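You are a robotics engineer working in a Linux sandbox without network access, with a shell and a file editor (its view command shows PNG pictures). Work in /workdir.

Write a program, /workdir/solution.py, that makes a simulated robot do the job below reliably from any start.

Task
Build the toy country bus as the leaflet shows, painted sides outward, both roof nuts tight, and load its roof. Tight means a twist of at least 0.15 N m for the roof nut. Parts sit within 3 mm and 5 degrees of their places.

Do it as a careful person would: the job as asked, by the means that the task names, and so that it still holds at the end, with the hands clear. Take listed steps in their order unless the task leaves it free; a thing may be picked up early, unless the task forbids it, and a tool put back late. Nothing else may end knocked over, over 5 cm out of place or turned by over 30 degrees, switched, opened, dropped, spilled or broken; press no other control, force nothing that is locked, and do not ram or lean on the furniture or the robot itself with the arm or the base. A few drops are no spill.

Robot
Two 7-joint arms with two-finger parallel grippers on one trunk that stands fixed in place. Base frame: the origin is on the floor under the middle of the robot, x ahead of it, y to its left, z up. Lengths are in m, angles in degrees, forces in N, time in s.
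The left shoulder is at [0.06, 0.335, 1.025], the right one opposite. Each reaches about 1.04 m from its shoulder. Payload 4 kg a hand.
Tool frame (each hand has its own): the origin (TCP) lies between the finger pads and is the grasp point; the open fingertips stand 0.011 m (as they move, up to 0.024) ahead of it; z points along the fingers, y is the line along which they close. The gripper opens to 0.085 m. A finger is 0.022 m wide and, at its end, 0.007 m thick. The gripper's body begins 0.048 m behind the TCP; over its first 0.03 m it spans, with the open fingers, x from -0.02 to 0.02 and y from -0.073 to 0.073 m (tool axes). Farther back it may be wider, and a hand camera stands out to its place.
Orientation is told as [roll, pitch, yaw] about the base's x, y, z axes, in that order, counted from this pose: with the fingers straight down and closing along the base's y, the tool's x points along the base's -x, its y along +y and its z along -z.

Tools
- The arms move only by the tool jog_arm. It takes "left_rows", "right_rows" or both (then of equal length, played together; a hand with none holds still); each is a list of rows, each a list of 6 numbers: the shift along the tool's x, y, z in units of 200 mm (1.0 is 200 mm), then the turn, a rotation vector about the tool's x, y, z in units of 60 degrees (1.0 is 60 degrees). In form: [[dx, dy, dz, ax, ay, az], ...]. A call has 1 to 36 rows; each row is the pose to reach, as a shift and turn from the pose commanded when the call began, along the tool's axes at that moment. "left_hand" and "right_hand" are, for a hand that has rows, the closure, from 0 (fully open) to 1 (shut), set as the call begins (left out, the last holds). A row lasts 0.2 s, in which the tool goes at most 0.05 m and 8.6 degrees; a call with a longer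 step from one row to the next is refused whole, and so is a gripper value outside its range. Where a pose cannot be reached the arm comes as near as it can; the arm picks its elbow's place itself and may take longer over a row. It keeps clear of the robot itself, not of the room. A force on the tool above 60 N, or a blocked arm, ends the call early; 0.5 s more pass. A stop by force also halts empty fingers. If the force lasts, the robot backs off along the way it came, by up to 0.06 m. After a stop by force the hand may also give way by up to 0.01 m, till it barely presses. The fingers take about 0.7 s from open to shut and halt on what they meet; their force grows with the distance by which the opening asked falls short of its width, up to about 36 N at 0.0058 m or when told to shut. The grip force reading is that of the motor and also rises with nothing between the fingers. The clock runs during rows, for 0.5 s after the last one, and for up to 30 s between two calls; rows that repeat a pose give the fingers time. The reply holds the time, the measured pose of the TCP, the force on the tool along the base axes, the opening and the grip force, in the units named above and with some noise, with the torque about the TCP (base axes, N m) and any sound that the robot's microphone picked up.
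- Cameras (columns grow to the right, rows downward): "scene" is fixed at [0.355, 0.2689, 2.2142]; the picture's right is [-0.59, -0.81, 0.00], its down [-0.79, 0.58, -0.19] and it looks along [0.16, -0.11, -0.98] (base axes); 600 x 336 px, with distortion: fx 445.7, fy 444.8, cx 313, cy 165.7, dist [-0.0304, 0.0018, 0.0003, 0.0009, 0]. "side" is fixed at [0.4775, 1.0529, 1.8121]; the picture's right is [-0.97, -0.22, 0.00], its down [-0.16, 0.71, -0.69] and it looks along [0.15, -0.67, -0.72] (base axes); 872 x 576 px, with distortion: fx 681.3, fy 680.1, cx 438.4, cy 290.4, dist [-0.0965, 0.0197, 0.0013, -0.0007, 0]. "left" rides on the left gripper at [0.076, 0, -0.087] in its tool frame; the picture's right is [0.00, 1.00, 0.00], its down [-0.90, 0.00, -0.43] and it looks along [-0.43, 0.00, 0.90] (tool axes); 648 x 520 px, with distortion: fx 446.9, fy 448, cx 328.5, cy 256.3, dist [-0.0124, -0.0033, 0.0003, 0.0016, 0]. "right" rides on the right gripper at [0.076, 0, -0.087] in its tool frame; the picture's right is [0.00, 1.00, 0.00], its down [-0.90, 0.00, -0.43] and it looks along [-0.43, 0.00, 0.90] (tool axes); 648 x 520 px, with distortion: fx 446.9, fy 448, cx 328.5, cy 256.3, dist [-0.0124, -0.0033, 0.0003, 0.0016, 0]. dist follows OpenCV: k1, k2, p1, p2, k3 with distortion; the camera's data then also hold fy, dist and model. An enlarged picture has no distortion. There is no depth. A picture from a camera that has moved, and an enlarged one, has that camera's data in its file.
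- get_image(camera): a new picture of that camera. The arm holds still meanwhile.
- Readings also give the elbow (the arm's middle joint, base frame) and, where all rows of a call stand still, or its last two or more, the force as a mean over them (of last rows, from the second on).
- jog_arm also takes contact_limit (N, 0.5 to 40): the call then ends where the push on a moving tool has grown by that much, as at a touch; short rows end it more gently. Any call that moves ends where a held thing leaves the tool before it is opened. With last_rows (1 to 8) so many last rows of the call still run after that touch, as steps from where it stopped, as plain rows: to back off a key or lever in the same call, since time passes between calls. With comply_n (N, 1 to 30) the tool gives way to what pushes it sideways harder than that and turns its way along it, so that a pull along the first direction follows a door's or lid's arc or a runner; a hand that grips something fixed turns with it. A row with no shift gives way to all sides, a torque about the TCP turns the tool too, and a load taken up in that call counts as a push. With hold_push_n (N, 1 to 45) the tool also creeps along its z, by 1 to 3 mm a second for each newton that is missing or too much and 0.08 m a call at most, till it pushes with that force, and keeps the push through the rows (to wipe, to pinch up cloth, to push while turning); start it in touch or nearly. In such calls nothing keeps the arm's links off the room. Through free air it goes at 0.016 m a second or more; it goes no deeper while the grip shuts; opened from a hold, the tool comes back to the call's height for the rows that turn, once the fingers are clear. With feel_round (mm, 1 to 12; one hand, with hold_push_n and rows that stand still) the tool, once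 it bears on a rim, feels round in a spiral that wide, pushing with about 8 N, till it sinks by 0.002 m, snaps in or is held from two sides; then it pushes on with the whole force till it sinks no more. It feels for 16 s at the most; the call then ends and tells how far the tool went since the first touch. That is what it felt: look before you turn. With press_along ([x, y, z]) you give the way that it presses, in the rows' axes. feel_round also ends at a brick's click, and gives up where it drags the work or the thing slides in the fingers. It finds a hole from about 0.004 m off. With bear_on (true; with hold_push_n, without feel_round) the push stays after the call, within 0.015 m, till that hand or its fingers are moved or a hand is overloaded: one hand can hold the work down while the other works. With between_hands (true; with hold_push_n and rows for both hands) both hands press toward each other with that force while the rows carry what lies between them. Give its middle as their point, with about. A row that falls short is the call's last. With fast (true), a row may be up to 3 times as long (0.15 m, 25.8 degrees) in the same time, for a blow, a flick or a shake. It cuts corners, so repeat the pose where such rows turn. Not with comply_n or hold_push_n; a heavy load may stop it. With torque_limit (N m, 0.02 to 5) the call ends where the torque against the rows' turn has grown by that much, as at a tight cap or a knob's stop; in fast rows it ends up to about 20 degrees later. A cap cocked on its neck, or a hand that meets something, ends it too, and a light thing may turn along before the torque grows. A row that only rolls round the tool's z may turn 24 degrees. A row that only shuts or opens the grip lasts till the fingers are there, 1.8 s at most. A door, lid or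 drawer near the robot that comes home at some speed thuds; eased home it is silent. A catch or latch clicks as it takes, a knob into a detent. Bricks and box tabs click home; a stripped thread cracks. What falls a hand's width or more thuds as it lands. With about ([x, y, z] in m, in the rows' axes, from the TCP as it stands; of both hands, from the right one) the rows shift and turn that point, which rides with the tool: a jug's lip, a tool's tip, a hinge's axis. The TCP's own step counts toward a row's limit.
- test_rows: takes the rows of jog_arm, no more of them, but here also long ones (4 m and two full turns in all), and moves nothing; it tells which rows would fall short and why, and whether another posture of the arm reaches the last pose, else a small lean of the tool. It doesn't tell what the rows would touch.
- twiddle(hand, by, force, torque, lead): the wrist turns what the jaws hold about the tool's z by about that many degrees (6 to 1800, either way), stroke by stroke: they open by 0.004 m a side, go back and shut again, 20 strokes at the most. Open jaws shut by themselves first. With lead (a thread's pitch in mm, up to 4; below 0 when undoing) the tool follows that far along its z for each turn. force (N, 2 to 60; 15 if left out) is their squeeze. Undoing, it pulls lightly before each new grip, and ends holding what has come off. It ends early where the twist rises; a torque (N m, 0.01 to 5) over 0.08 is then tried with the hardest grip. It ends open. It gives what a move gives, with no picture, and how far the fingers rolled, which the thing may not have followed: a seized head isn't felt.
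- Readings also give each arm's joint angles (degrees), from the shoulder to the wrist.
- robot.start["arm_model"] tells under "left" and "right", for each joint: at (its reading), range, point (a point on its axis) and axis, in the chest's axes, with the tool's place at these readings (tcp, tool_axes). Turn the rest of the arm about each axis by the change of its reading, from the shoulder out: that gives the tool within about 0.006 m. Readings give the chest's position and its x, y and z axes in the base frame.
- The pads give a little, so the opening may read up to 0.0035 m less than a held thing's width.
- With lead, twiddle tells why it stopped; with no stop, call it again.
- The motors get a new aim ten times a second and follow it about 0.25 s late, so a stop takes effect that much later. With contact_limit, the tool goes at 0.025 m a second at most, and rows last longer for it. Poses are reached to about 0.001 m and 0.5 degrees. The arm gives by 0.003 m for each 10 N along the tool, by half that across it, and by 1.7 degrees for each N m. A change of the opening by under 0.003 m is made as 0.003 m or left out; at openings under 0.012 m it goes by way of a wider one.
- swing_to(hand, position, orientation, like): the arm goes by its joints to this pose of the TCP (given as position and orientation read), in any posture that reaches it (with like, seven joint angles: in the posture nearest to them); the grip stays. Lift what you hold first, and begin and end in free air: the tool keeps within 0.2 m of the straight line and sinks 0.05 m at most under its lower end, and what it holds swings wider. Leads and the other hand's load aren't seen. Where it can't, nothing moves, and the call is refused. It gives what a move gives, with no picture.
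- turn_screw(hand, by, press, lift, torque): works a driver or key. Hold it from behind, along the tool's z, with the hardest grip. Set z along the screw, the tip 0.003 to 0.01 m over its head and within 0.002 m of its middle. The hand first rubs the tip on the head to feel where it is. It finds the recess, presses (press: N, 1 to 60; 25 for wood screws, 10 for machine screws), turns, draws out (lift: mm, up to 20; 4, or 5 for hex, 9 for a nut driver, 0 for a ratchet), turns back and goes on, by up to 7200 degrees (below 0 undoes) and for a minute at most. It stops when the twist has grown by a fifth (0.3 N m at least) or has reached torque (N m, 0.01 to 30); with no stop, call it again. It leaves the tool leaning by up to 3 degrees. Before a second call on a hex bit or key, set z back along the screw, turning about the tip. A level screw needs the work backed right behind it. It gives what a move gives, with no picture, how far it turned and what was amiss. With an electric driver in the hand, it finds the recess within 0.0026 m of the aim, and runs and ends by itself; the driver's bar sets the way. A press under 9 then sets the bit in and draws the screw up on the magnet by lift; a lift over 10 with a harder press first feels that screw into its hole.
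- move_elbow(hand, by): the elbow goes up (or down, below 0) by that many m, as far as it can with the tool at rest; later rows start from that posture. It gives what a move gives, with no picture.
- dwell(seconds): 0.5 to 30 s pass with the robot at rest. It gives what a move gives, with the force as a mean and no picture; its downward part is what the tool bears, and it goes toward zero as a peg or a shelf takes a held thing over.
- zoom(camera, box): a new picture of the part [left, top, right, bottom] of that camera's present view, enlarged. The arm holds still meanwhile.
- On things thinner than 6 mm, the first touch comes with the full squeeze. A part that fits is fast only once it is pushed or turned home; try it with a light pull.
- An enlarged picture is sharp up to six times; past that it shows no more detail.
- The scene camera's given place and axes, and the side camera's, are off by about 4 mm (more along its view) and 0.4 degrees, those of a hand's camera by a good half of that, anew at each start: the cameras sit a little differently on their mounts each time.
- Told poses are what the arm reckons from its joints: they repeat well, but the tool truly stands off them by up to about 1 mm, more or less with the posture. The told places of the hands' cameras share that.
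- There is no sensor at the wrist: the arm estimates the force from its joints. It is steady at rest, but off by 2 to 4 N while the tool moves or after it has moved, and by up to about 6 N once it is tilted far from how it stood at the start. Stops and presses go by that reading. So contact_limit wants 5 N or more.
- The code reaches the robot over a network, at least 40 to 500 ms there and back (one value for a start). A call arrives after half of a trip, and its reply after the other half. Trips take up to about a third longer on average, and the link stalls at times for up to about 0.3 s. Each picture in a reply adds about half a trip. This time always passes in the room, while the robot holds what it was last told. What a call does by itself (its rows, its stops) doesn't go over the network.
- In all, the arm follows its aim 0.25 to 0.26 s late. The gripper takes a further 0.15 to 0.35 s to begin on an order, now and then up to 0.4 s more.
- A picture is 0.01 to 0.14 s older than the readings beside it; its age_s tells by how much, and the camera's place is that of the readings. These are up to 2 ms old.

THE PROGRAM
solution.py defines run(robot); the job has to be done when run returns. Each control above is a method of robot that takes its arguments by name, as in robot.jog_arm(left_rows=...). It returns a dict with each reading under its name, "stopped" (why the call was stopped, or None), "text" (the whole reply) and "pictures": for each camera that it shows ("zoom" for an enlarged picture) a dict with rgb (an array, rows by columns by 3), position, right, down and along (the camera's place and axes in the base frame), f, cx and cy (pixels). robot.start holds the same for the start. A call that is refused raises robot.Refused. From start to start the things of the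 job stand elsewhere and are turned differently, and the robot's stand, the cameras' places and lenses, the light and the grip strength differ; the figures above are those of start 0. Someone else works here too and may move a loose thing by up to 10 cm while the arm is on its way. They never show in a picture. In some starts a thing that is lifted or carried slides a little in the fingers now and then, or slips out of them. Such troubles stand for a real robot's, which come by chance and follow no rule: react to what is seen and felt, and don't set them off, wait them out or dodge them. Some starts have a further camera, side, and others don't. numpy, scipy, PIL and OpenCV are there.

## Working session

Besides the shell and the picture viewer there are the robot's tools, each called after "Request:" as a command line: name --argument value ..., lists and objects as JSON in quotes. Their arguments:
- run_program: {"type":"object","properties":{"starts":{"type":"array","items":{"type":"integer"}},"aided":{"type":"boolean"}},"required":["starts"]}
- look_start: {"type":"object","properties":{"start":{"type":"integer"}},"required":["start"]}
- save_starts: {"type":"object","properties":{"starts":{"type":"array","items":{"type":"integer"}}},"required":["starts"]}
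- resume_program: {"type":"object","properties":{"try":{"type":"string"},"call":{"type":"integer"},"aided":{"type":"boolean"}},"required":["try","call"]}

Start 0 reads:
t: 0.0
left_position: [0.4345, 0.1513, 1.0898]
left_orientation: [0.0, 0.0, 0.0]
left_ft_force: [0.0, 0.0, 0.0]
left_moment: [0.0, 0.0, 0.0]
left_gripper_width: 0.0851
left_gripper_force: 0.0
left_joint angles: [-2.9, 18.1, -39.8, 81.0, 11.6, 84.9, 143.4]
left_elbow: [0.1872, 0.343, 1.4262]
right_position: [0.4712, -0.2708, 1.0437]
right_orientation: [0.1, -0.1, -0.1]
right_ft_force: [0.0, 0.0, 0.0]
right_moment: [0.0, 0.0, 0.0]
right_gripper_width: 0.0851
right_gripper_force: 0.0
right_joint angles: [-37.1, 32.5, -74.7, 87.6, 31.4, 83.9, 141.2]
right_elbow: [0.2298, -0.471, 1.383]
chest position: [0.0001, -0.0001, 1.0247]
chest axes: [[1.0, -0.0002, 0.0], [0.0002, 1.0, 0.0], [0.0, 0.0, 1.0]]
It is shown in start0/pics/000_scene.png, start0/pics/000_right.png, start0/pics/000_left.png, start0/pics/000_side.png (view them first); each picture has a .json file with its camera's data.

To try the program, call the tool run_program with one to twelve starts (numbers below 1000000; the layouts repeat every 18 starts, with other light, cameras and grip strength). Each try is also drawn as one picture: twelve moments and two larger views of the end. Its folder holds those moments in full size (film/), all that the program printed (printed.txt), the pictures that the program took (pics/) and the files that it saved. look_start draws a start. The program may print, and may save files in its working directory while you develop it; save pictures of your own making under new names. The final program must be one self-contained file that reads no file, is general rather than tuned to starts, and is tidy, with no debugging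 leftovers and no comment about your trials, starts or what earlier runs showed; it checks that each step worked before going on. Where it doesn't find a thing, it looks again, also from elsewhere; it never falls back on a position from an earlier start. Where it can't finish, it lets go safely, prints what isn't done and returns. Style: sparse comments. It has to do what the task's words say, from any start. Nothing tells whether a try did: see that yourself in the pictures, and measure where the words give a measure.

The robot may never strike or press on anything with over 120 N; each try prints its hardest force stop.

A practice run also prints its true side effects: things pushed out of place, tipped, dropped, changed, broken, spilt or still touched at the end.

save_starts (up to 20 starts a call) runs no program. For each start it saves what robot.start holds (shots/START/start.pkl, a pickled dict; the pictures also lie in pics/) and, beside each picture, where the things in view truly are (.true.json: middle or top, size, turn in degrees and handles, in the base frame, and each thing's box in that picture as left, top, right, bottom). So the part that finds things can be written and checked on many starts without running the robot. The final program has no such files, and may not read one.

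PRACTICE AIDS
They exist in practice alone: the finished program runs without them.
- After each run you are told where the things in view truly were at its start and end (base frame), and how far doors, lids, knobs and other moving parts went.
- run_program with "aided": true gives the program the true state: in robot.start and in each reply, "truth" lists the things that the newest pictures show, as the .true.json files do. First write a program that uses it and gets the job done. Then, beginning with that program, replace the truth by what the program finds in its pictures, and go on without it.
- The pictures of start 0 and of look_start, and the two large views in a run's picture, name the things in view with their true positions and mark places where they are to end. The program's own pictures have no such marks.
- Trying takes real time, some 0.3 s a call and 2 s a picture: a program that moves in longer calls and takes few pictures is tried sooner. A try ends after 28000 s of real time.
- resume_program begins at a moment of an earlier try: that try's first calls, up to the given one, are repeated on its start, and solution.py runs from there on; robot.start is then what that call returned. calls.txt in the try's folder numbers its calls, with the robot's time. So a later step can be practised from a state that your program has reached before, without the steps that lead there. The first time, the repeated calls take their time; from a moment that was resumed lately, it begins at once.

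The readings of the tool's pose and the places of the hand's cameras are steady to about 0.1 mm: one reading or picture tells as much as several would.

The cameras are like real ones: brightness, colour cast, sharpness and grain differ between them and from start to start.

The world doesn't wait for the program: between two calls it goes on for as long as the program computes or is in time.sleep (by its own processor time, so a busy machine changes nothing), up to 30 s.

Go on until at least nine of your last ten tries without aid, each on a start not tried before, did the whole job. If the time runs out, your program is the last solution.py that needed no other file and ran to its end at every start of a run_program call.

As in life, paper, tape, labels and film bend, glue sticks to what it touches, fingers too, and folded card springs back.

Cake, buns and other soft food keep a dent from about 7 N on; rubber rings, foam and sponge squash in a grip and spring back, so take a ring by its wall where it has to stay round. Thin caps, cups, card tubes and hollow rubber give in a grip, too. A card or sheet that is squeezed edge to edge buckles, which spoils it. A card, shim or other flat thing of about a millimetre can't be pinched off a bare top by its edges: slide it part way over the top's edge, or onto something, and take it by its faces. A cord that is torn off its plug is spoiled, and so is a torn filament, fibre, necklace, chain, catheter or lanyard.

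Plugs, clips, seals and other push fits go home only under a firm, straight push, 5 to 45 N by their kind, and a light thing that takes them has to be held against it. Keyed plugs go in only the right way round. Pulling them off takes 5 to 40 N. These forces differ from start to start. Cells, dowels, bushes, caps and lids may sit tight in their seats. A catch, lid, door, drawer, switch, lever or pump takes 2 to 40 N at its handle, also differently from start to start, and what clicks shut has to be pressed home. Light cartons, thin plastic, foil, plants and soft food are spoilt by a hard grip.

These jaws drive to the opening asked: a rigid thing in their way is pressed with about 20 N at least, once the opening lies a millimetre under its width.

```bash
cd /workdir && ls -laR . | head -50 && cat start0/pics/*.json; nproc; free -g; python3 -c "import cv2, scipy, numpy; print(cv2.__version__, scipy.__version__, numpy.__version__)"
```

```text
.:
total 16
drwxr-xr-x  4 agent agent 4096 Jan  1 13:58 .
drwxr-xr-x 22 root  root  4096 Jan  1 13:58 ..
drwxr-xr-x  2 agent agent 4096 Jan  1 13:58 pics
drwxr-xr-x  3 agent agent 4096 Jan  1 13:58 start0

./pics:
total 8
drwxr-xr-x 2 agent agent 4096 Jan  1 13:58 .
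drwxr-xr-x 4 agent agent 4096 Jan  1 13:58 ..

./start0:
total 12
drwxr-xr-x 3 agent agent 4096 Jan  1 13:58 .
drwxr-xr-x 4 agent agent 4096 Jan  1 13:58 ..
drwxr-xr-x 2 agent agent 4096 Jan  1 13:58 pics

./start0/pics:
total 2224
drwxr-xr-x 2 agent agent   4096 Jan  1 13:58 .
drwxr-xr-x 3 agent agent   4096 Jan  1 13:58 ..
-rw-r--r-- 1 agent agent    273 Jan  1  1970 000_left.json
-rw-r--r-- 1 agent agent 540389 Jan  1  1970 000_left.png
-rw-r--r-- 1 agent agent    274 Jan  1  1970 000_right.json
-rw-r--r-- 1 agent agent 513854 Jan  1  1970 000_right.png
-rw-r--r-- 1 agent agent    276 Jan  1  1970 000_scene.json
-rw-r--r-- 1 agent agent 373568 Jan  1  1970 000_scene.png
-rw-r--r-- 1 agent agent    277 Jan  1  1970 000_side.json
-rw-r--r-- 1 agent agent 817380 Jan  1  1970 000_side.png
{"position": [0.3585, 0.151, 1.177], "right": [-0.0002, 1.0, 0.0015], "down": [0.9021, -0.0005, 0.4315], "along": [0.4315, 0.0014, -0.9021], "f": 446.9, "cx": 328.5, "cy": 256.3, "fy": 448.0, "dist": [-0.0124, -0.0033, 0.0003, 0.0016, 0], "model": "radial", "age_s": 0.108}{"position": [0.3962, -0.2702, 1.1303], "right": [0.001, 1.0, 0.0021], "down": [0.9017, -0.0019, 0.4325], "along": [0.4325, 0.0015, -0.9017], "f": 446.9, "cx": 328.5, "cy": 256.3, "fy": 448.0, "dist": [-0.0124, -0.0033, 0.0003, 0.0016, 0], "model": "radial", "age_s": 0.102}{"position": [0.355, 0.2689, 2.2142], "right": [-0.5884, -0.8086, 0.0], "down": [-0.7932, 0.5772, -0.1944], "along": [0.1572, -0.1144, -0.9809], "f": 445.7, "cx": 313.0, "cy": 165.7, "fy": 444.8, "dist": [-0.0304, 0.0018, 0.0003, 0.0009, 0], "model": "radial", "age_s": 0.116}{"position": [0.4775, 1.0529, 1.8121], "right": [-0.9749, -0.2225, 0.0], "down": [-0.1612, 0.706, -0.6896], "along": [0.1535, -0.6723, -0.7242], "f": 681.3, "cx": 438.4, "cy": 290.4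, "fy": 680.1, "dist": [-0.0965, 0.0197, 0.0013, -0.0007, 0], "model": "radial", "age_s": 0.114}2
               total        used        free      shared  buff/cache   available
Mem:               3           0           3           0           0           3
Swap:              0           0           0
4.12.0 1.16.1 2.3.5
```

View /workdir/start0/pics/000_scene.png

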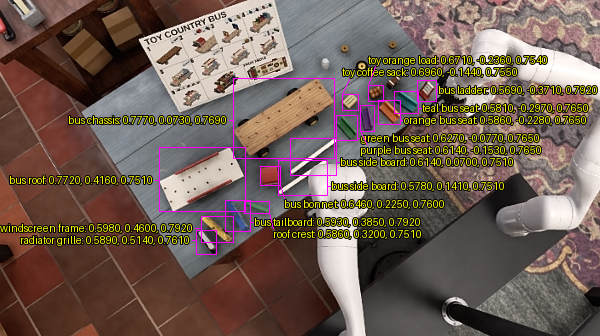

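View /workdir/start0/pics/000_side.png

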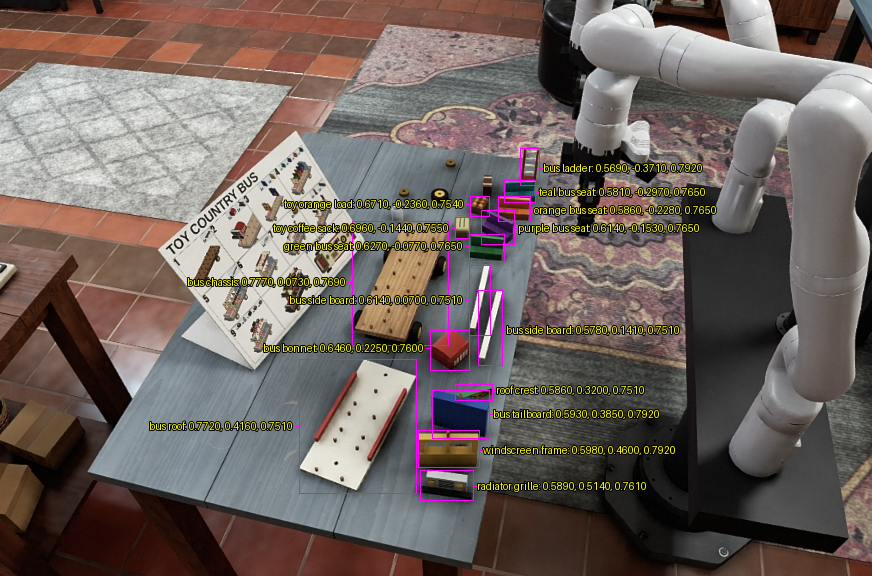

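View /workdir/start0/pics/000_left.png

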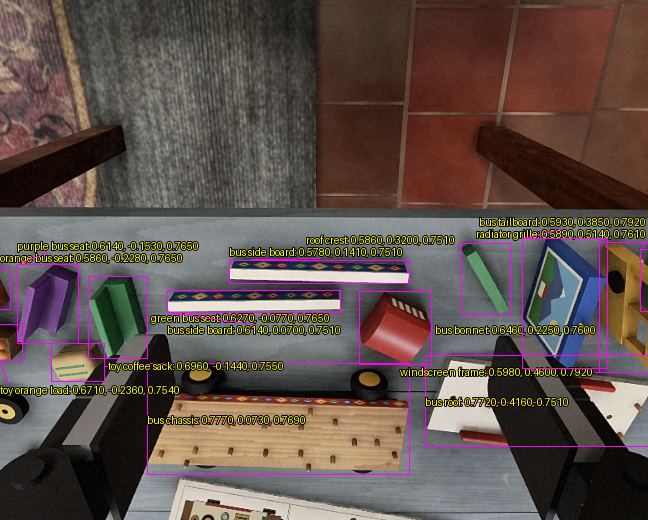

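View /workdir/start0/pics/000_right.png

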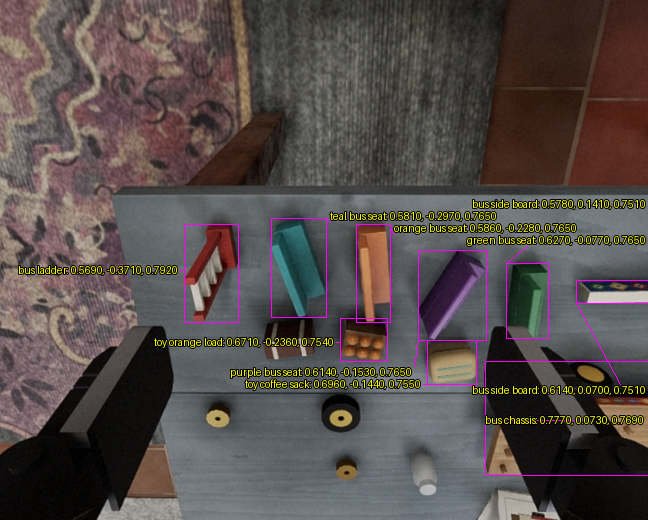

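Request:
save_starts --starts '[0,1,2,3,4,5,6,7,8,9,10,11,12,13,14,15,16,17]'

```text
shots/0: start.pkl, pics/000_scene.true.json, pics/000_right.true.json, pics/000_left.true.json, pics/000_side.true.json
shots/1: start.pkl, pics/000_scene.true.json, pics/000_right.true.json, pics/000_left.true.json, pics/000_side.true.json
shots/2: start.pkl, pics/000_scene.true.json, pics/000_right.true.json, pics/000_left.true.json, pics/000_side.true.json
shots/3: start.pkl, pics/000_scene.true.json, pics/000_right.true.json, pics/000_left.true.json, pics/000_side.true.json
shots/4: start.pkl, pics/000_scene.true.json, pics/000_right.true.json, pics/000_left.true.json, pics/000_side.true.json
shots/5: start.pkl, pics/000_scene.true.json, pics/000_right.true.json, pics/000_left.true.json, pics/000_side.true.json
shots/6: start.pkl, pics/000_scene.true.json, pics/000_right.true.json, pics/000_left.true.json, pics/000_side.true.json
shots/7: start.pkl, pics/000_scene.true.json, pics/000_right.true.json, pics/000_left.true.json, pics/000_side.true.json
shots/8: start.pkl, pics/000_scene.true.json, pics/000_right.true.json, pics/000_left.true.json, pics/000_side.true.json
shots/9: start.pkl, pics/000_scene.true.json, pics/000_right.true.json, pics/000_left.true.json, pics/000_side.true.json
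shots/10: start.pkl, pics/000_scene.true.json, pics/000_right.true.json, pics/000_left.true.json, pics/000_side.true.json
shots/11: start.pkl, pics/000_scene.true.json, pics/000_right.true.json, pics/000_left.true.json, pics/000_side.true.json
shots/12: start.pkl, pics/000_scene.true.json, pics/000_right.true.json, pics/000_left.true.json, pics/000_side.true.json
shots/13: start.pkl, pics/000_scene.true.json, pics/000_right.true.json, pics/000_left.true.json, pics/000_side.true.json
shots/14: start.pkl, pics/000_scene.true.json, pics/000_right.true.json, pics/000_left.true.json, pics/000_side.true.json
shots/15: start.pkl, pics/000_scene.true.json, pics/000_right.true.json, pics/000_left.true.json, pics/000_side.true.json
shots/16: start.pkl, pics/000_scene.true.json, pics/000_right.true.json, pics/000_left.true.json, pics/000_side.true.json
shots/17: start.pkl, pics/000_scene.true.json, pics/000_right.true.json, pics/000_left.true.json, pics/000_side.true.json
```

```bash
cd /workdir && ls -R shots/0 shots/1 && cat shots/0/pics/000_scene.true.json && python3 -c "
import pickle
s=pickle.load(open('shots/0/start.pkl','rb'))
for k,v in s.items():
    if k=='pictures':
        for c,p in v.items(): print(c,{a:(b if a!='rgb' else b.shape) for a,b in p.items()})
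    else: print(k,v)
"
```

```text
shots/0:
pics
start.pkl

shots/0/pics:
000_left.json
000_left.png
000_left.true.json
000_right.json
000_right.png
000_right.true.json
000_scene.json
000_scene.png
000_scene.true.json
000_side.json
000_side.png
000_side.true.json

shots/1:
pics
start.pkl

shots/1/pics:
000_left.json
000_left.png
000_left.true.json
000_right.json
000_right.png
000_right.true.json
000_scene.json
000_scene.png
000_scene.true.json
000_side.json
000_side.png
000_side.true.json
{"time_s": 0.0, "things": [{"name": "bus chassis", "centre": [0.777, 0.073, 0.769], "size": [0.336, 0.136, 0.059], "yaw": -92.0, "tilt": 0, "foot_top_z": [0.74, 0.799], "box": [233, 78, 334, 158]}, {"name": "radiator grille", "centre": [0.589, 0.514, 0.761], "size": [0.024, 0.09, 0.042], "yaw": -86.0, "tilt": 0, "foot_top_z": [0.74, 0.782], "box": [196, 230, 216, 254]}, {"name": "bus bonnet", "centre": [0.646, 0.225, 0.76], "size": [0.056, 0.056, 0.041], "yaw": -118.0, "tilt": 0, "foot_top_z": [0.74, 0.781], "box": [260, 166, 280, 185]}, {"name": "windscreen frame", "centre": [0.598, 0.46, 0.792], "size": [0.02, 0.1, 0.104], "yaw": -77.0, "tilt": 0, "foot_top_z": [0.74, 0.844], "box": [201, 216, 233, 242]}, {"name": "bus tailboard", "centre": [0.593, 0.385, 0.792], "size": [0.016, 0.1, 0.104], "yaw": -94.0, "tilt": 0, "foot_top_z": [0.74, 0.844], "box": [225, 200, 250, 231]}, {"name": "green bus seat", "centre": [0.627, -0.077, 0.765], "size": [0.026, 0.074, 0.05], "yaw": -86.0, "tilt": 0, "foot_top_z": [0.74, 0.79], "box": [336, 115, 357, 140]}, {"name": "orange bus seat", "centre": [0.586, -0.228, 0.765], "size": [0.026, 0.074, 0.05], "yaw": -84.0, "tilt": 0, "foot_top_z": [0.74, 0.79], "box": [378, 100, 400, 124]}, {"name": "purple bus seat", "centre": [0.614, -0.153, 0.765], "size":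 [0.026, 0.074, 0.05], "yaw": -116.0, "tilt": 0, "foot_top_z": [0.74, 0.79], "box": [360, 105, 374, 131]}, {"name": "teal bus seat", "centre": [0.581, -0.297, 0.765], "size": [0.026, 0.074, 0.05], "yaw": -73.0, "tilt": 0, "foot_top_z": [0.74, 0.79], "box": [394, 91, 418, 113]}, {"name": "bus side board", "centre": [0.578, 0.141, 0.751], "size": [0.187, 0.012, 0.022], "yaw": -91.0, "tilt": 0, "foot_top_z": [0.74, 0.762], "box": [278, 160, 327, 195]}, {"name": "bus side board", "centre": [0.614, 0.07, 0.751], "size": [0.187, 0.012, 0.022], "yaw": -89.0, "tilt": 0, "foot_top_z": [0.74, 0.762], "box": [290, 138, 336, 175]}, {"name": "bus roof", "centre": [0.772, 0.416, 0.751], "size": [0.259, 0.112, 0.023], "yaw": -99.0, "tilt": 0, "foot_top_z": [0.74, 0.763], "box": [159, 147, 245, 211]}, {"name": "roof crest", "centre": [0.586, 0.32, 0.751], "size": [0.012, 0.084, 0.022], "yaw": -56.0, "tilt": 0, "foot_top_z": [0.74, 0.762], "box": [244, 201, 269, 213]}, {"name": "bus ladder", "centre": [0.569, -0.371, 0.792], "size": [0.022, 0.04, 0.104], "yaw": -86.0, "tilt": 0, "foot_top_z": [0.74, 0.844], "box": [417, 80, 436, 101]}, {"name": "toy coffee sack", "centre": [0.696, -0.144, 0.755], "size": [0.048, 0.034, 0.031], "yaw": -81.0, "tilt": 0, "foot_top_z": [0.74, 0.771], "box": [342, 94, 358, 110]}, {"name": "toy orange load", "centre": [0.671, -0.236, 0.754], "size": [0.042, 0.032, 0.028], "yaw": -100.0, "tilt": 0, "foot_top_z": [0.74, 0.768], "box": [368, 85, 383, 101]}]}stopped None
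text t: 0.0
left_position: [0.4345, 0.1513, 1.0898]
left_orientation: [0.0, 0.0, 0.0]
left_ft_force: [0.0, 0.0, 0.0]
left_moment: [0.0, 0.0, 0.0]
left_gripper_width: 0.0851
left_gripper_force: 0.0
left_joint angles: [-2.9, 18.1, -39.8, 81.0, 11.6, 84.9, 143.4]
left_elbow: [0.1872, 0.343, 1.4262]
right_position: [0.4712, -0.2708, 1.0437]
right_orientation: [0.1, -0.1, -0.1]
right_ft_force: [0.0, 0.0, 0.0]
right_moment: [0.0, 0.0, 0.0]
right_gripper_width: 0.0851
right_gripper_force: 0.0
right_joint angles: [-37.1, 32.5, -74.7, 87.6, 31.4, 83.9, 141.2]
right_elbow: [0.2298, -0.471, 1.383]
chest position: [0.0001, -0.0001, 1.0247]
chest axes: [[1.0, -0.0002, 0.0], [0.0002, 1.0, 0.0], [0.0, 0.0, 1.0]]
t 0.0
left_position [0.4345, 0.1513, 1.0898]
left_orientation [0.0, 0.0, 0.0]
left_ft_force [0.0, 0.0, 0.0]
left_moment [0.0, 0.0, 0.0]
left_gripper_width 0.0851
left_gripper_force 0.0
left_joint angles [-2.9, 18.1, -39.8, 81.0, 11.6, 84.9, 143.4]
left_elbow [0.1872, 0.343, 1.4262]
right_position [0.4712, -0.2708, 1.0437]
right_orientation [0.1, -0.1, -0.1]
right_ft_force [0.0, 0.0, 0.0]
right_moment [0.0, 0.0, 0.0]
right_gripper_width 0.0851
right_gripper_force 0.0
right_joint angles [-37.1, 32.5, -74.7, 87.6, 31.4, 83.9, 141.2]
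right_elbow [0.2298, -0.471, 1.383]
chest position [0.0001, -0.0001, 1.0247]
chest axes [[1.0, -0.0002, 0.0], [0.0002, 1.0, 0.0], [0.0, 0.0, 1.0]]
scene {'position': array([0.355 , 0.2689, 2.2142]), 'right': array([-0.5884, -0.8086,  0.    ]), 'down': array([-0.7932,  0.5772, -0.1944]), 'along': array([ 0.1572, -0.1144, -0.9809]), 'f': 445.7, 'cx': 313.0, 'cy': 165.7, 'fy': 444.8, 'dist': array([-0.0304,  0.0018,  0.0003,  0.0009,  0.    ]), 'model': 'radial', 'age_s': 0.116, 'rgb': (336, 600, 3)}
right {'position': array([ 0.3962, -0.2702,  1.1303]), 'right': array([0.001 , 1.    , 0.0021]), 'down': array([ 0.9017, -0.0019,  0.4325]), 'along': array([ 0.4325,  0.0015, -0.9017]), 'f': 446.9, 'cx': 328.5, 'cy': 256.3, 'fy': 448.0, 'dist': array([-0.0124, -0.0033,  0.0003,  0.0016,  0.    ]), 'model': 'radial', 'age_s': 0.102, 'rgb': (520, 648, 3)}
left {'position': array([0.3585, 0.151 , 1.177 ]), 'right': array([-2.0e-04,  1.0e+00,  1.5e-03]), 'down': array([ 9.021e-01, -5.000e-04,  4.315e-01]), 'along': array([ 0.4315,  0.0014, -0.9021]), 'f': 446.9, 'cx': 328.5, 'cy': 256.3, 'fy': 448.0, 'dist': array([-0.0124, -0.0033,  0.0003,  0.0016,  0.    ]), 'model': 'radial', 'age_s': 0.108, 'rgb': (520, 648, 3)}
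side {'position': array([0.4775, 1.0529, 1.8121]), 'right': array([-0.9749, -0.2225,  0.    ]), 'down': array([-0.1612,  0.706 , -0.6896]), 'along': array([ 0.1535, -0.6723, -0.7242]), 'f': 681.3, 'cx': 438.4, 'cy': 290.4, 'fy': 680.1, 'dist': array([-0.0965,  0.0197,  0.0013, -0.0007,  0.    ]), 'model': 'radial', 'age_s': 0.114, 'rgb': (576, 872, 3)}
arm_model {'left': {'at': [-2.85, 18.14, -39.81, 81.05, 11.56, 84.92, 143.41], 'range': [[-175.0, 175.0], [-126.0, 126.0], [-175.0, 175.0], [2.0, 145.0], [-175.0, 175.0], [-117.0, 117.0], [-175.0, 175.0]], 'point': [[0.06, 0.33, -0.1284], [0.0597, 0.3354, 0.0], [0.1248, 0.345, 0.1999], [0.1866, 0.3432, 0.4011], [0.3498, 0.2144, 0.384], [0.4344, 0.1514, 0.3746], [0.4344, 0.1513, 0.2071]], 'axis': [[0.0, 0.0, -1.0], [-0.0497, 0.9988, 0.0], [0.311, 0.0155, 0.9503], [0.5694, 0.7975, -0.1994], [0.8001, -0.5934, -0.0884], [0.5957, 0.8032, 0.0003], [0.0002, 0.0002, -1.0]], 'slides': [False, False, False, False, False, False, False], 'tcp': [0.4344, 0.1514, 0.0651], 'tool_axes': [[-1.0, -0.0005, -0.0002], [-0.0005, 1.0, 0.0002], [0.0002, 0.0002, -1.0]]}, 'right': {'at': [-37.06, 32.51, -74.75, 87.55, 31.42, 83.87, 141.25], 'range': [[-175.0, 175.0], [-126.0, 126.0], [-175.0, 175.0], [2.0, 145.0], [-175.0, 175.0], [-117.0, 117.0], [-175.0, 175.0]], 'point': [[0.06, -0.33, -0.1284], [0.0568, -0.3343, 0.0], [0.1431, -0.4075, 0.1774], [0.2302, -0.4712, 0.3581], [0.3889, -0.3371, 0.3395], [0.471, -0.2711, 0.3284], [0.4711, -0.2709, 0.1609]], 'axis': [[0.0, 0.0, 1.0], [0.6027, 0.798, 0.0], [-0.4288, 0.3239, -0.8433], [-0.4907, 0.7003, 0.5184], [-0.7761, -0.6217, 0.1053], [-0.6252, 0.7805, 0.0], [-0.0012, -0.0009, 1.0]], 'slides': [False, False, False, False, False, False, False], 'tcp': [0.4712, -0.2707, 0.0189], 'tool_axes': [[-1.0, 0.001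, -0.0012], [0.001, 1.0, 0.0009], [0.0012, 0.0009, -1.0]]}}
```

```bash
cd /workdir && python3 -c "
import json,glob
for s in range(18):
    d={}
    for f in sorted(glob.glob(f'shots/{s}/pics/*.true.json')):
        for t in json.load(open(f))['things']:
            d[(t['name'],tuple(t['centre']))]=t
    print('---',s,len(d))
    if s<4:
      for k,t in sorted(d.items()): print('  ',t['name'],t['centre'],t['size'],t['yaw'],t['tilt'],t['foot_top_z'],{a:b for a,b in t.items() if a not in ('name','centre','size','yaw','tilt','foot_top_z','box')})
    else:
      for k,t in sorted(d.items()):
        if t['name'] in('bus chassis','bus roof'): print('  ',t['name'],t['centre'],t['size'],t['yaw'],t['tilt'],t['foot_top_z'])
"
mkdir -p v && python3 -c "
from PIL import Image
import pickle
ims=[pickle.load(open(f'/workdir/shots/{s}/start.pkl','rb'))['pictures']['scene']['rgb'] for s in range(18)]
print([i.shape for i in ims])
for k in range(2):
    W=Image.new('RGB',(1800,1100))
    for j in range(9):
        im=Image.fromarray(ims[k*9+j]); im.thumbnail((600,366)); W.paste(im,((j%3)*600,(j//3)*366))
    W.save(f'/workdir/v/scenes{k}.png')
"
```

```text
--- 0 16
   bus bonnet [0.646, 0.225, 0.76] [0.056, 0.056, 0.041] -118.0 0 [0.74, 0.781] {}
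   bus chassis [0.777, 0.073, 0.769] [0.336, 0.136, 0.059] -92.0 0 [0.74, 0.799] {}
   bus ladder [0.569, -0.371, 0.792] [0.022, 0.04, 0.104] -86.0 0 [0.74, 0.844] {}
   bus roof [0.772, 0.416, 0.751] [0.259, 0.112, 0.023] -99.0 0 [0.74, 0.763] {}
   bus side board [0.578, 0.141, 0.751] [0.187, 0.012, 0.022] -91.0 0 [0.74, 0.762] {}
   bus side board [0.614, 0.07, 0.751] [0.187, 0.012, 0.022] -89.0 0 [0.74, 0.762] {}
   bus tailboard [0.593, 0.385, 0.792] [0.016, 0.1, 0.104] -94.0 0 [0.74, 0.844] {}
   green bus seat [0.627, -0.077, 0.765] [0.026, 0.074, 0.05] -86.0 0 [0.74, 0.79] {}
   orange bus seat [0.586, -0.228, 0.765] [0.026, 0.074, 0.05] -84.0 0 [0.74, 0.79] {}
   purple bus seat [0.614, -0.153, 0.765] [0.026, 0.074, 0.05] -116.0 0 [0.74, 0.79] {}
   radiator grille [0.589, 0.514, 0.761] [0.024, 0.09, 0.042] -86.0 0 [0.74, 0.782] {}
   roof crest [0.586, 0.32, 0.751] [0.012, 0.084, 0.022] -56.0 0 [0.74, 0.762] {}
   teal bus seat [0.581, -0.297, 0.765] [0.026, 0.074, 0.05] -73.0 0 [0.74, 0.79] {}
   toy coffee sack [0.696, -0.144, 0.755] [0.048, 0.034, 0.031] -81.0 0 [0.74, 0.771] {}
   toy orange load [0.671, -0.236, 0.754] [0.042, 0.032, 0.028] -100.0 0 [0.74, 0.768] {}
   windscreen frame [0.598, 0.46, 0.792] [0.02, 0.1, 0.104] -77.0 0 [0.74, 0.844] {}
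--- 1 16
   bus bonnet [0.609, 0.206, 0.76] [0.056, 0.056, 0.041] -92.0 0 [0.74, 0.781] {}
   bus chassis [0.745, 0.065, 0.769] [0.336, 0.136, 0.059] -92.0 0 [0.74, 0.799] {}
   bus ladder [0.593, -0.379, 0.792] [0.022, 0.04, 0.104] -63.0 0 [0.74, 0.844] {}
   bus roof [0.78, 0.429, 0.751] [0.259, 0.112, 0.023] -72.0 0 [0.74, 0.763] {}
   bus side board [0.555, 0.042, 0.751] [0.187, 0.012, 0.022] -92.0 0 [0.74, 0.762] {}
   bus side board [0.626, 0.041, 0.751] [0.187, 0.012, 0.022] -90.0 0 [0.74, 0.762] {}
   bus tailboard [0.596, 0.391, 0.792] [0.016, 0.1, 0.104] -105.0 0 [0.74, 0.844] {}
   green bus seat [0.581, -0.085, 0.765] [0.026, 0.074, 0.05] -83.0 0 [0.74, 0.79] {}
   orange bus seat [0.613, -0.239, 0.765] [0.026, 0.074, 0.05] -90.0 0 [0.74, 0.79] {}
   purple bus seat [0.61, -0.174, 0.765] [0.026, 0.074, 0.05] -104.0 0 [0.74, 0.79] {}
   radiator grille [0.592, 0.551, 0.761] [0.024, 0.09, 0.042] -104.0 0 [0.74, 0.782] {}
   roof crest [0.623, 0.285, 0.751] [0.012, 0.084, 0.022] -74.0 0 [0.74, 0.762] {}
   teal bus seat [0.59, -0.292, 0.765] [0.026, 0.074, 0.05] -110.0 0 [0.74, 0.79] {}
   toy coffee sack [0.701, -0.17, 0.755] [0.048, 0.034, 0.031] -80.0 0 [0.74, 0.771] {}
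   toy orange load [0.689, -0.237, 0.754] [0.042, 0.032, 0.028] -105.0 0 [0.74, 0.768] {}
   windscreen frame [0.616, 0.449, 0.792] [0.02, 0.1, 0.104] -79.0 0 [0.74, 0.844] {}
--- 2 16
   bus bonnet [0.582, 0.221, 0.76] [0.056, 0.056, 0.041] -58.0 0 [0.74, 0.781] {}
   bus chassis [0.748, 0.086, 0.769] [0.336, 0.136, 0.059] -90.0 0 [0.74, 0.799] {}
   bus ladder [0.717, -0.297, 0.792] [0.022, 0.04, 0.104] -121.0 0 [0.74, 0.844] {}
   bus roof [0.798, 0.439, 0.751] [0.259, 0.112, 0.023] -61.0 0 [0.74, 0.763] {}
   bus side board [0.576, 0.065, 0.751] [0.187, 0.012, 0.022] -89.0 0 [0.74, 0.762] {}
   bus side board [0.612, 0.068, 0.751] [0.187, 0.012, 0.022] -93.0 0 [0.74, 0.762] {}
   bus tailboard [0.59, 0.347, 0.792] [0.016, 0.1, 0.104] -83.0 0 [0.74, 0.844] {}
   green bus seat [0.619, -0.077, 0.765] [0.026, 0.074, 0.05] -114.0 0 [0.74, 0.79] {}
   orange bus seat [0.592, -0.211, 0.765] [0.026, 0.074, 0.05] -79.0 0 [0.74, 0.79] {}
   purple bus seat [0.622, -0.149, 0.765] [0.026, 0.074, 0.05] -81.0 0 [0.74, 0.79] {}
   radiator grille [0.594, 0.54, 0.761] [0.024, 0.09, 0.042] -77.0 0 [0.74, 0.782] {}
   roof crest [0.596, 0.285, 0.751] [0.012, 0.084, 0.022] -84.0 0 [0.74, 0.762] {}
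   teal bus seat [0.596, -0.276, 0.765] [0.026, 0.074, 0.05] -79.0 0 [0.74, 0.79] {}
   toy coffee sack [0.709, -0.149, 0.755] [0.048, 0.034, 0.031] -81.0 0 [0.74, 0.771] {}
   toy orange load [0.71, -0.227, 0.754] [0.042, 0.032, 0.028] -90.0 0 [0.74, 0.768] {}
   windscreen frame [0.6, 0.453, 0.792] [0.02, 0.1, 0.104] -70.0 0 [0.74, 0.844] {}
--- 3 16
   bus bonnet [0.626, 0.227, 0.76] [0.056, 0.056, 0.041] -96.0 0 [0.74, 0.781] {}
   bus chassis [0.765, 0.065, 0.769] [0.336, 0.136, 0.059] -86.0 0 [0.74, 0.799] {}
   bus ladder [0.567, -0.34, 0.792] [0.022, 0.04, 0.104] -58.0 0 [0.74, 0.844] {}
   bus roof [0.753, 0.422, 0.751] [0.259, 0.112, 0.023] -93.0 0 [0.74, 0.763] {}
   bus side board [0.57, 0.039, 0.751] [0.187, 0.012, 0.022] -98.0 0 [0.74, 0.762] {}
   bus side board [0.621, 0.028, 0.751] [0.187, 0.012, 0.022] -91.0 0 [0.74, 0.762] {}
   bus tailboard [0.607, 0.36, 0.792] [0.016, 0.1, 0.104] -104.0 0 [0.74, 0.844] {}
   green bus seat [0.598, -0.102, 0.765] [0.026, 0.074, 0.05] -98.0 0 [0.74, 0.79] {}
   orange bus seat [0.577, -0.219, 0.765] [0.026, 0.074, 0.05] -86.0 0 [0.74, 0.79] {}
   purple bus seat [0.622, -0.166, 0.765] [0.026, 0.074, 0.05] -97.0 0 [0.74, 0.79] {}
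   radiator grille [0.615, 0.541, 0.761] [0.024, 0.09, 0.042] -65.0 0 [0.74, 0.782] {}
   roof crest [0.597, 0.301, 0.751] [0.012, 0.084, 0.022] -80.0 0 [0.74, 0.762] {}
   teal bus seat [0.592, -0.285, 0.765] [0.026, 0.074, 0.05] -94.0 0 [0.74, 0.79] {}
   toy coffee sack [0.704, -0.179, 0.755] [0.048, 0.034, 0.031] -88.0 0 [0.74, 0.771] {}
   toy orange load [0.698, -0.249, 0.754] [0.042, 0.032, 0.028] -86.0 0 [0.74, 0.768] {}
   windscreen frame [0.599, 0.465, 0.792] [0.02, 0.1, 0.104] -90.0 0 [0.74, 0.844] {}
--- 4 16
   bus chassis [0.731, 0.081, 0.769] [0.336, 0.136, 0.059] -88.0 0 [0.74, 0.799]
   bus roof [0.809, 0.429, 0.751] [0.259, 0.112, 0.023] -103.0 0 [0.74, 0.763]
--- 5 16
   bus chassis [0.753, 0.087, 0.769] [0.336, 0.136, 0.059] -95.0 0 [0.74, 0.799]
   bus roof [0.751, 0.436, 0.751] [0.259, 0.112, 0.023] -86.0 0 [0.74, 0.763]
--- 6 16
   bus chassis [0.74, 0.067, 0.769] [0.336, 0.136, 0.059] -86.0 0 [0.74, 0.799]
   bus roof [0.773, 0.447, 0.751] [0.259, 0.112, 0.023] -95.0 0 [0.74, 0.763]
--- 7 16
   bus chassis [0.767, 0.062, 0.769] [0.336, 0.136, 0.059] -94.0 0 [0.74, 0.799]
   bus roof [0.768, 0.412, 0.751] [0.259, 0.112, 0.023] -100.0 0 [0.74, 0.763]
--- 8 16
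   bus chassis [0.75, 0.08, 0.769] [0.336, 0.136, 0.059] -95.0 0 [0.74, 0.799]
   bus roof [0.814, 0.412, 0.751] [0.259, 0.112, 0.023] -84.0 0 [0.74, 0.763]
--- 9 16
   bus chassis [0.736, 0.064, 0.769] [0.336, 0.136, 0.059] -86.0 0 [0.74, 0.799]
   bus roof [0.763, 0.409, 0.751] [0.259, 0.112, 0.023] -79.0 0 [0.74, 0.763]
--- 10 16
   bus chassis [0.738, 0.086, 0.769] [0.336, 0.136, 0.059] -94.0 0 [0.74, 0.799]
   bus roof [0.752, 0.413, 0.751] [0.259, 0.112, 0.023] -91.0 0 [0.74, 0.763]
--- 11 16
   bus chassis [0.755, 0.089, 0.769] [0.336, 0.136, 0.059] -91.0 0 [0.74, 0.799]
   bus roof [0.759, 0.438, 0.751] [0.259, 0.112, 0.023] -86.0 0 [0.74, 0.763]
--- 12 16
   bus chassis [0.744, 0.073, 0.769] [0.336, 0.136, 0.059] -89.0 0 [0.74, 0.799]
   bus roof [0.763, 0.455, 0.751] [0.259, 0.112, 0.023] -87.0 0 [0.74, 0.763]
--- 13 16
   bus chassis [0.779, 0.06, 0.769] [0.336, 0.136, 0.059] -83.0 0 [0.74, 0.799]
   bus roof [0.83, 0.43, 0.751] [0.259, 0.112, 0.023] -70.0 0 [0.74, 0.763]
--- 14 16
   bus chassis [0.754, 0.075, 0.769] [0.336, 0.136, 0.059] -88.0 0 [0.74, 0.799]
   bus roof [0.767, 0.425, 0.751] [0.259, 0.112, 0.023] -91.0 0 [0.74, 0.763]
--- 15 16
   bus chassis [0.78, 0.058, 0.769] [0.336, 0.136, 0.059] -87.0 0 [0.74, 0.799]
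   bus roof [0.787, 0.436, 0.751] [0.259, 0.112, 0.023] -85.0 0 [0.74, 0.763]
--- 16 16
   bus chassis [0.74, 0.09, 0.769] [0.336, 0.136, 0.059] -86.0 0 [0.74, 0.799]
   bus roof [0.777, 0.418, 0.751] [0.259, 0.112, 0.023] -78.0 0 [0.74, 0.763]
--- 17 16
   bus chassis [0.727, 0.08, 0.769] [0.336, 0.136, 0.059] -91.0 0 [0.74, 0.799]
   bus roof [0.74, 0.403, 0.751] [0.259, 0.112, 0.023] -90.0 0 [0.74, 0.763]
[(336, 600, 3), (336, 600, 3), (336, 600, 3), (336, 600, 3), (336, 600, 3), (336, 600, 3), (336, 600, 3), (336, 600, 3), (336, 600, 3), (336, 600, 3), (336, 600, 3), (336, 600, 3), (336, 600, 3), (336, 600, 3), (336, 600, 3), (336, 600, 3), (336, 600, 3), (336, 600, 3)]
```

View /workdir/v/scenes0.png

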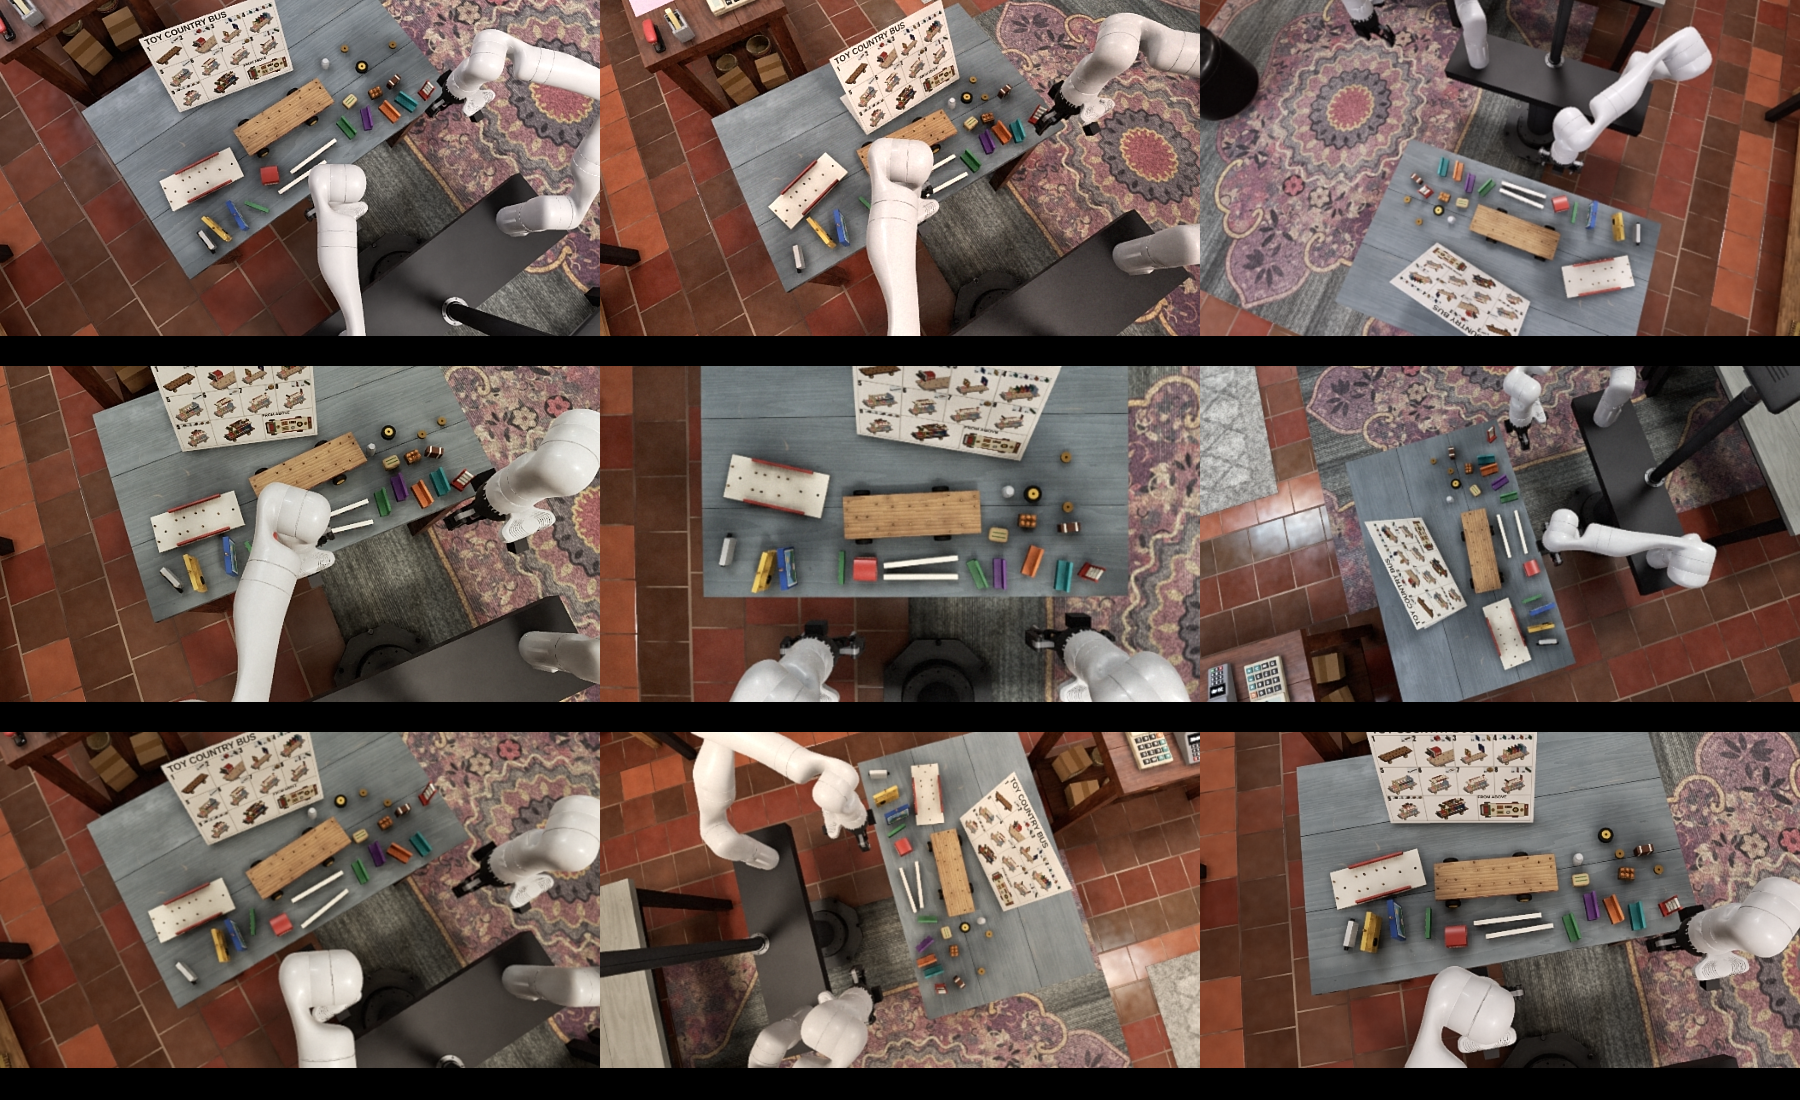

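```bash
mkdir -p /workdir/dev && cd /workdir/dev && cat > base.py <<'EOF'
import numpy as np, cv2, pickle, time
from scipy.spatial.transform import Rotation as Rot
R0 = np.diag([-1.0, 1.0, -1.0])
def rpy(o): return Rot.from_euler('xyz', o, degrees=True).as_matrix() @ R0
def to_rpy(R): return Rot.from_matrix(R @ R0).as_euler('xyz', degrees=True)
CAM_P = np.array([0.076, 0, -0.087]); CAM_A = np.array([-0.43, 0, 0.903])
class Bot:
    def __init__(s, robot):
        s.r = robot; s.last = robot.start; s.n = 0
        s.cmd = {h: s.meas(h) for h in ('left', 'right')}
    def meas(s, h):
        return np.array(s.last[h + '_position'], float), rpy(s.last[h + '_orientation'])
    def rows(s, h, p, R, step=0.045, ang=8.0):
        p0, Rc = s.cmd[h]
        d = Rc.T @ (np.array(p) - p0); w = Rot.from_matrix(Rc.T @ R).as_rotvec(degrees=True)
        n = int(max(1, np.ceil(np.linalg.norm(d) / step), np.ceil(np.linalg.norm(w) / ang)))
        return [list(np.r_[d / 0.2, w / 60] * (i + 1) / n) for i in range(n)]
    def move(s, h, p, R=None, grip=None, step=0.045, hold=0, **kw):
        if R is None: R = s.cmd[h][1]
        rows = s.rows(h, p, R, step)
        rows += [rows[-1]] * hold
        a = {h + '_rows': [[float(x) for x in r] for r in rows]}
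        if grip is not None: a[h + '_hand'] = grip
        s.last = s.r.jog_arm(**a, **kw)
        s.cmd[h] = (np.array(p, float), R)
        if s.last['stopped']:
            print('STOP', s.last['stopped']); s.cmd[h] = s.meas(h)
        return s.last
    def aim(s, h, target, dist, o):
        R = rpy(o); a = R @ CAM_A / np.linalg.norm(CAM_A)
        p = np.array(target) - a * dist - R @ CAM_P
        r = s.move(h, p, R, hold=1)
        print('aim', h, np.round(p, 4), o, '->', r[h + '_position'], r[h + '_orientation'], r[h+'_joint angles'], list(r['pictures']), r['t'])
        return r
    def save(s, name, pic):
        pickle.dump(pic, open(f'{name}.pkl', 'wb'))
EOF
cat > e1.py <<'EOF'
def run(robot):
    b = Bot(robot)
    r = b.aim('left', [0.97, 0.05, 0.85], 0.40, [0, -20, 0])
    print(r['text'])
    r = robot.get_image(camera='left'); print(r['text'])
    b.save('leaf', r['pictures']['left'])
    for i, box in enumerate([[100, 100, 330, 285], [320, 100, 550, 285], [100, 260, 330, 445], [320, 260, 550, 445]]):
        r = robot.zoom(camera='left', box=box)
        print({k: (v if k != 'rgb' else v.shape) for k, v in r['pictures']['zoom'].items()}, r['t'])
        b.save(f'z{i}', r['pictures']['zoom'])
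    r = robot.zoom(camera='scene', box=[135, 0, 300, 115])
    print(r['text'])
EOF
cat base.py e1.py > ../solution.py
```

```text
(no output)
```

Request:
run_program --starts '[0]' --aided true

```text
start 0: the program crashed; ended at 4 s after 3 calls; force stops 0; side effects: none; picture: runs/002_start0/film.png
truly, at the start (base frame, m): bus chassis middle [0.777, 0.073, 0.769], turned -92.0 degrees; radiator grille middle [0.589, 0.514, 0.761], turned -86.0 degrees; bus bonnet middle [0.646, 0.225, 0.76], turned -118.0 degrees; windscreen frame middle [0.598, 0.46, 0.792], turned -77.0 degrees; bus tailboard middle [0.593, 0.385, 0.792], turned -94.0 degrees; green bus seat middle [0.627, -0.077, 0.765], turned -86.0 degrees; orange bus seat middle [0.586, -0.228, 0.765], turned -84.0 degrees; purple bus seat middle [0.614, -0.153, 0.765], turned -116.0 degrees; teal bus seat middle [0.581, -0.297, 0.765], turned -73.0 degrees; bus side board middle [0.578, 0.141, 0.751], turned -91.0 degrees; bus side board middle [0.614, 0.07, 0.751], turned -89.0 degrees; bus roof middle [0.772, 0.416, 0.751], turned -99.0 degrees; roof crest middle [0.586, 0.32, 0.751], turned -56.0 degrees; bus ladder middle [0.569, -0.371, 0.792], turned -86.0 degrees; toy coffee sack middle [0.696, -0.144, 0.755], turned -81.0 degrees; toy orange load middle [0.671, -0.236, 0.754], turned -100.0 degrees
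truly, at the end (base frame, m): bus chassis middle [0.777, 0.073, 0.769], turned -92.0 degrees; radiator grille middle [0.589, 0.514, 0.761], turned -86.0 degrees; bus bonnet middle [0.646, 0.225, 0.76], turned -118.0 degrees; windscreen frame middle [0.598, 0.46, 0.792], turned -77.0 degrees; bus tailboard middle [0.593, 0.385, 0.792], turned -94.0 degrees; green bus seat middle [0.627, -0.077, 0.765], turned -86.0 degrees; orange bus seat middle [0.586, -0.228, 0.765], turned -84.0 degrees; purple bus seat middle [0.614, -0.153, 0.765], turned -116.0 degrees; teal bus seat middle [0.581, -0.297, 0.765], turned -73.0 degrees; bus side board middle [0.578, 0.141, 0.751], turned -91.0 degrees; bus side board middle [0.614, 0.07, 0.751], turned -89.0 degrees; bus roof middle [0.772, 0.416, 0.751], turned -99.0 degrees; roof crest middle [0.586, 0.32, 0.751], turned -56.0 degrees; bus ladder middle [0.569, -0.371, 0.792], turned -86.0 degrees; toy coffee sack middle [0.696, -0.144, 0.755], turned -81.0 degrees; toy orange load middle [0.671, -0.236, 0.754], turned -100.0 degrees
aim left [0.7861 0.05   1.0748] [0, -20, 0] -> [0.7467, 0.062, 1.0756] [0.1, -18.1, 0.2] [23.9, 61.5, -26.2, 2.4, 33.4, 99.8, 157.1] [] 3.1
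t: 3.1
left_position: [0.7467, 0.062, 1.0756]
left_orientation: [0.1, -18.1, 0.2]
left_ft_force: [0.6, -3.7, 1.1]
left_moment: [0.55, 0.35, 0.12]
left_gripper_width: 0.0851
left_gripper_force: 0.1
left_joint angles: [23.9, 61.5, -26.2, 2.4, 33.4, 99.8, 157.1]
left_elbow: [0.3991, 0.1859, 1.2279]
left hand out of reach, approached as far as the arm can: row 9 (row 9: joint 4 at its end (1 is at the shoulder); short by 0.041 m and 2.0 degrees)
right_position: [0.4712, -0.2708, 1.0437]
right_orientation: [0.1, -0.1, -0.1]
right_ft_force: [1.5, 0.7, -0.4]
right_moment: [-0.16, 0.24, -0.11]
right_gripper_width: 0.0851
right_gripper_force: 0.1
right_joint angles: [-37.1, 32.5, -74.7, 87.6, 31.4, 83.9, 141.2]
right_elbow: [0.2298, -0.471, 1.383]
left joints allow a turn about the tool's z of: [20.0, -330.0]
chest position: [0.0001, -0.0001, 1.0247]
chest axes: [[1.0, 0.0, 0.0], [0.0, 1.0, 0.0], [0.0, 0.0, 1.0]]
taken
Traceback (most recent call last):
  File "solution.py", line 45, in run
    print({k: (v if k != 'rgb' else v.shape) for k, v in r['pictures']['zoom'].items()}, r['t'])
                                                                                         ~^^^^^
KeyError: 't'
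```

```bash
cd /workdir && ls -R runs/002_start0 && cat runs/002_start0/calls.txt
```

```text
runs/002_start0:
calls.txt
film
film.png
leaf.pkl
pics
printed.txt
solution.py

runs/002_start0/film:
00_0s.png
01_0s.png
02_0s.png
03_0s.png
04_0s.png
05_0s.png
06_4s.png
07_4s.png
08_4s.png
09_4s.png
10_4s.png
11_4s.png

runs/002_start0/pics:
000_left.json
000_left.png
000_right.json
000_right.png
000_scene.json
000_scene.png
000_side.json
000_side.png
002_left.json
002_left.png
003_zoom.json
003_zoom.png
1 3.1 s jog_arm
2 3.2 s get_image
3 3.4 s zoom
```

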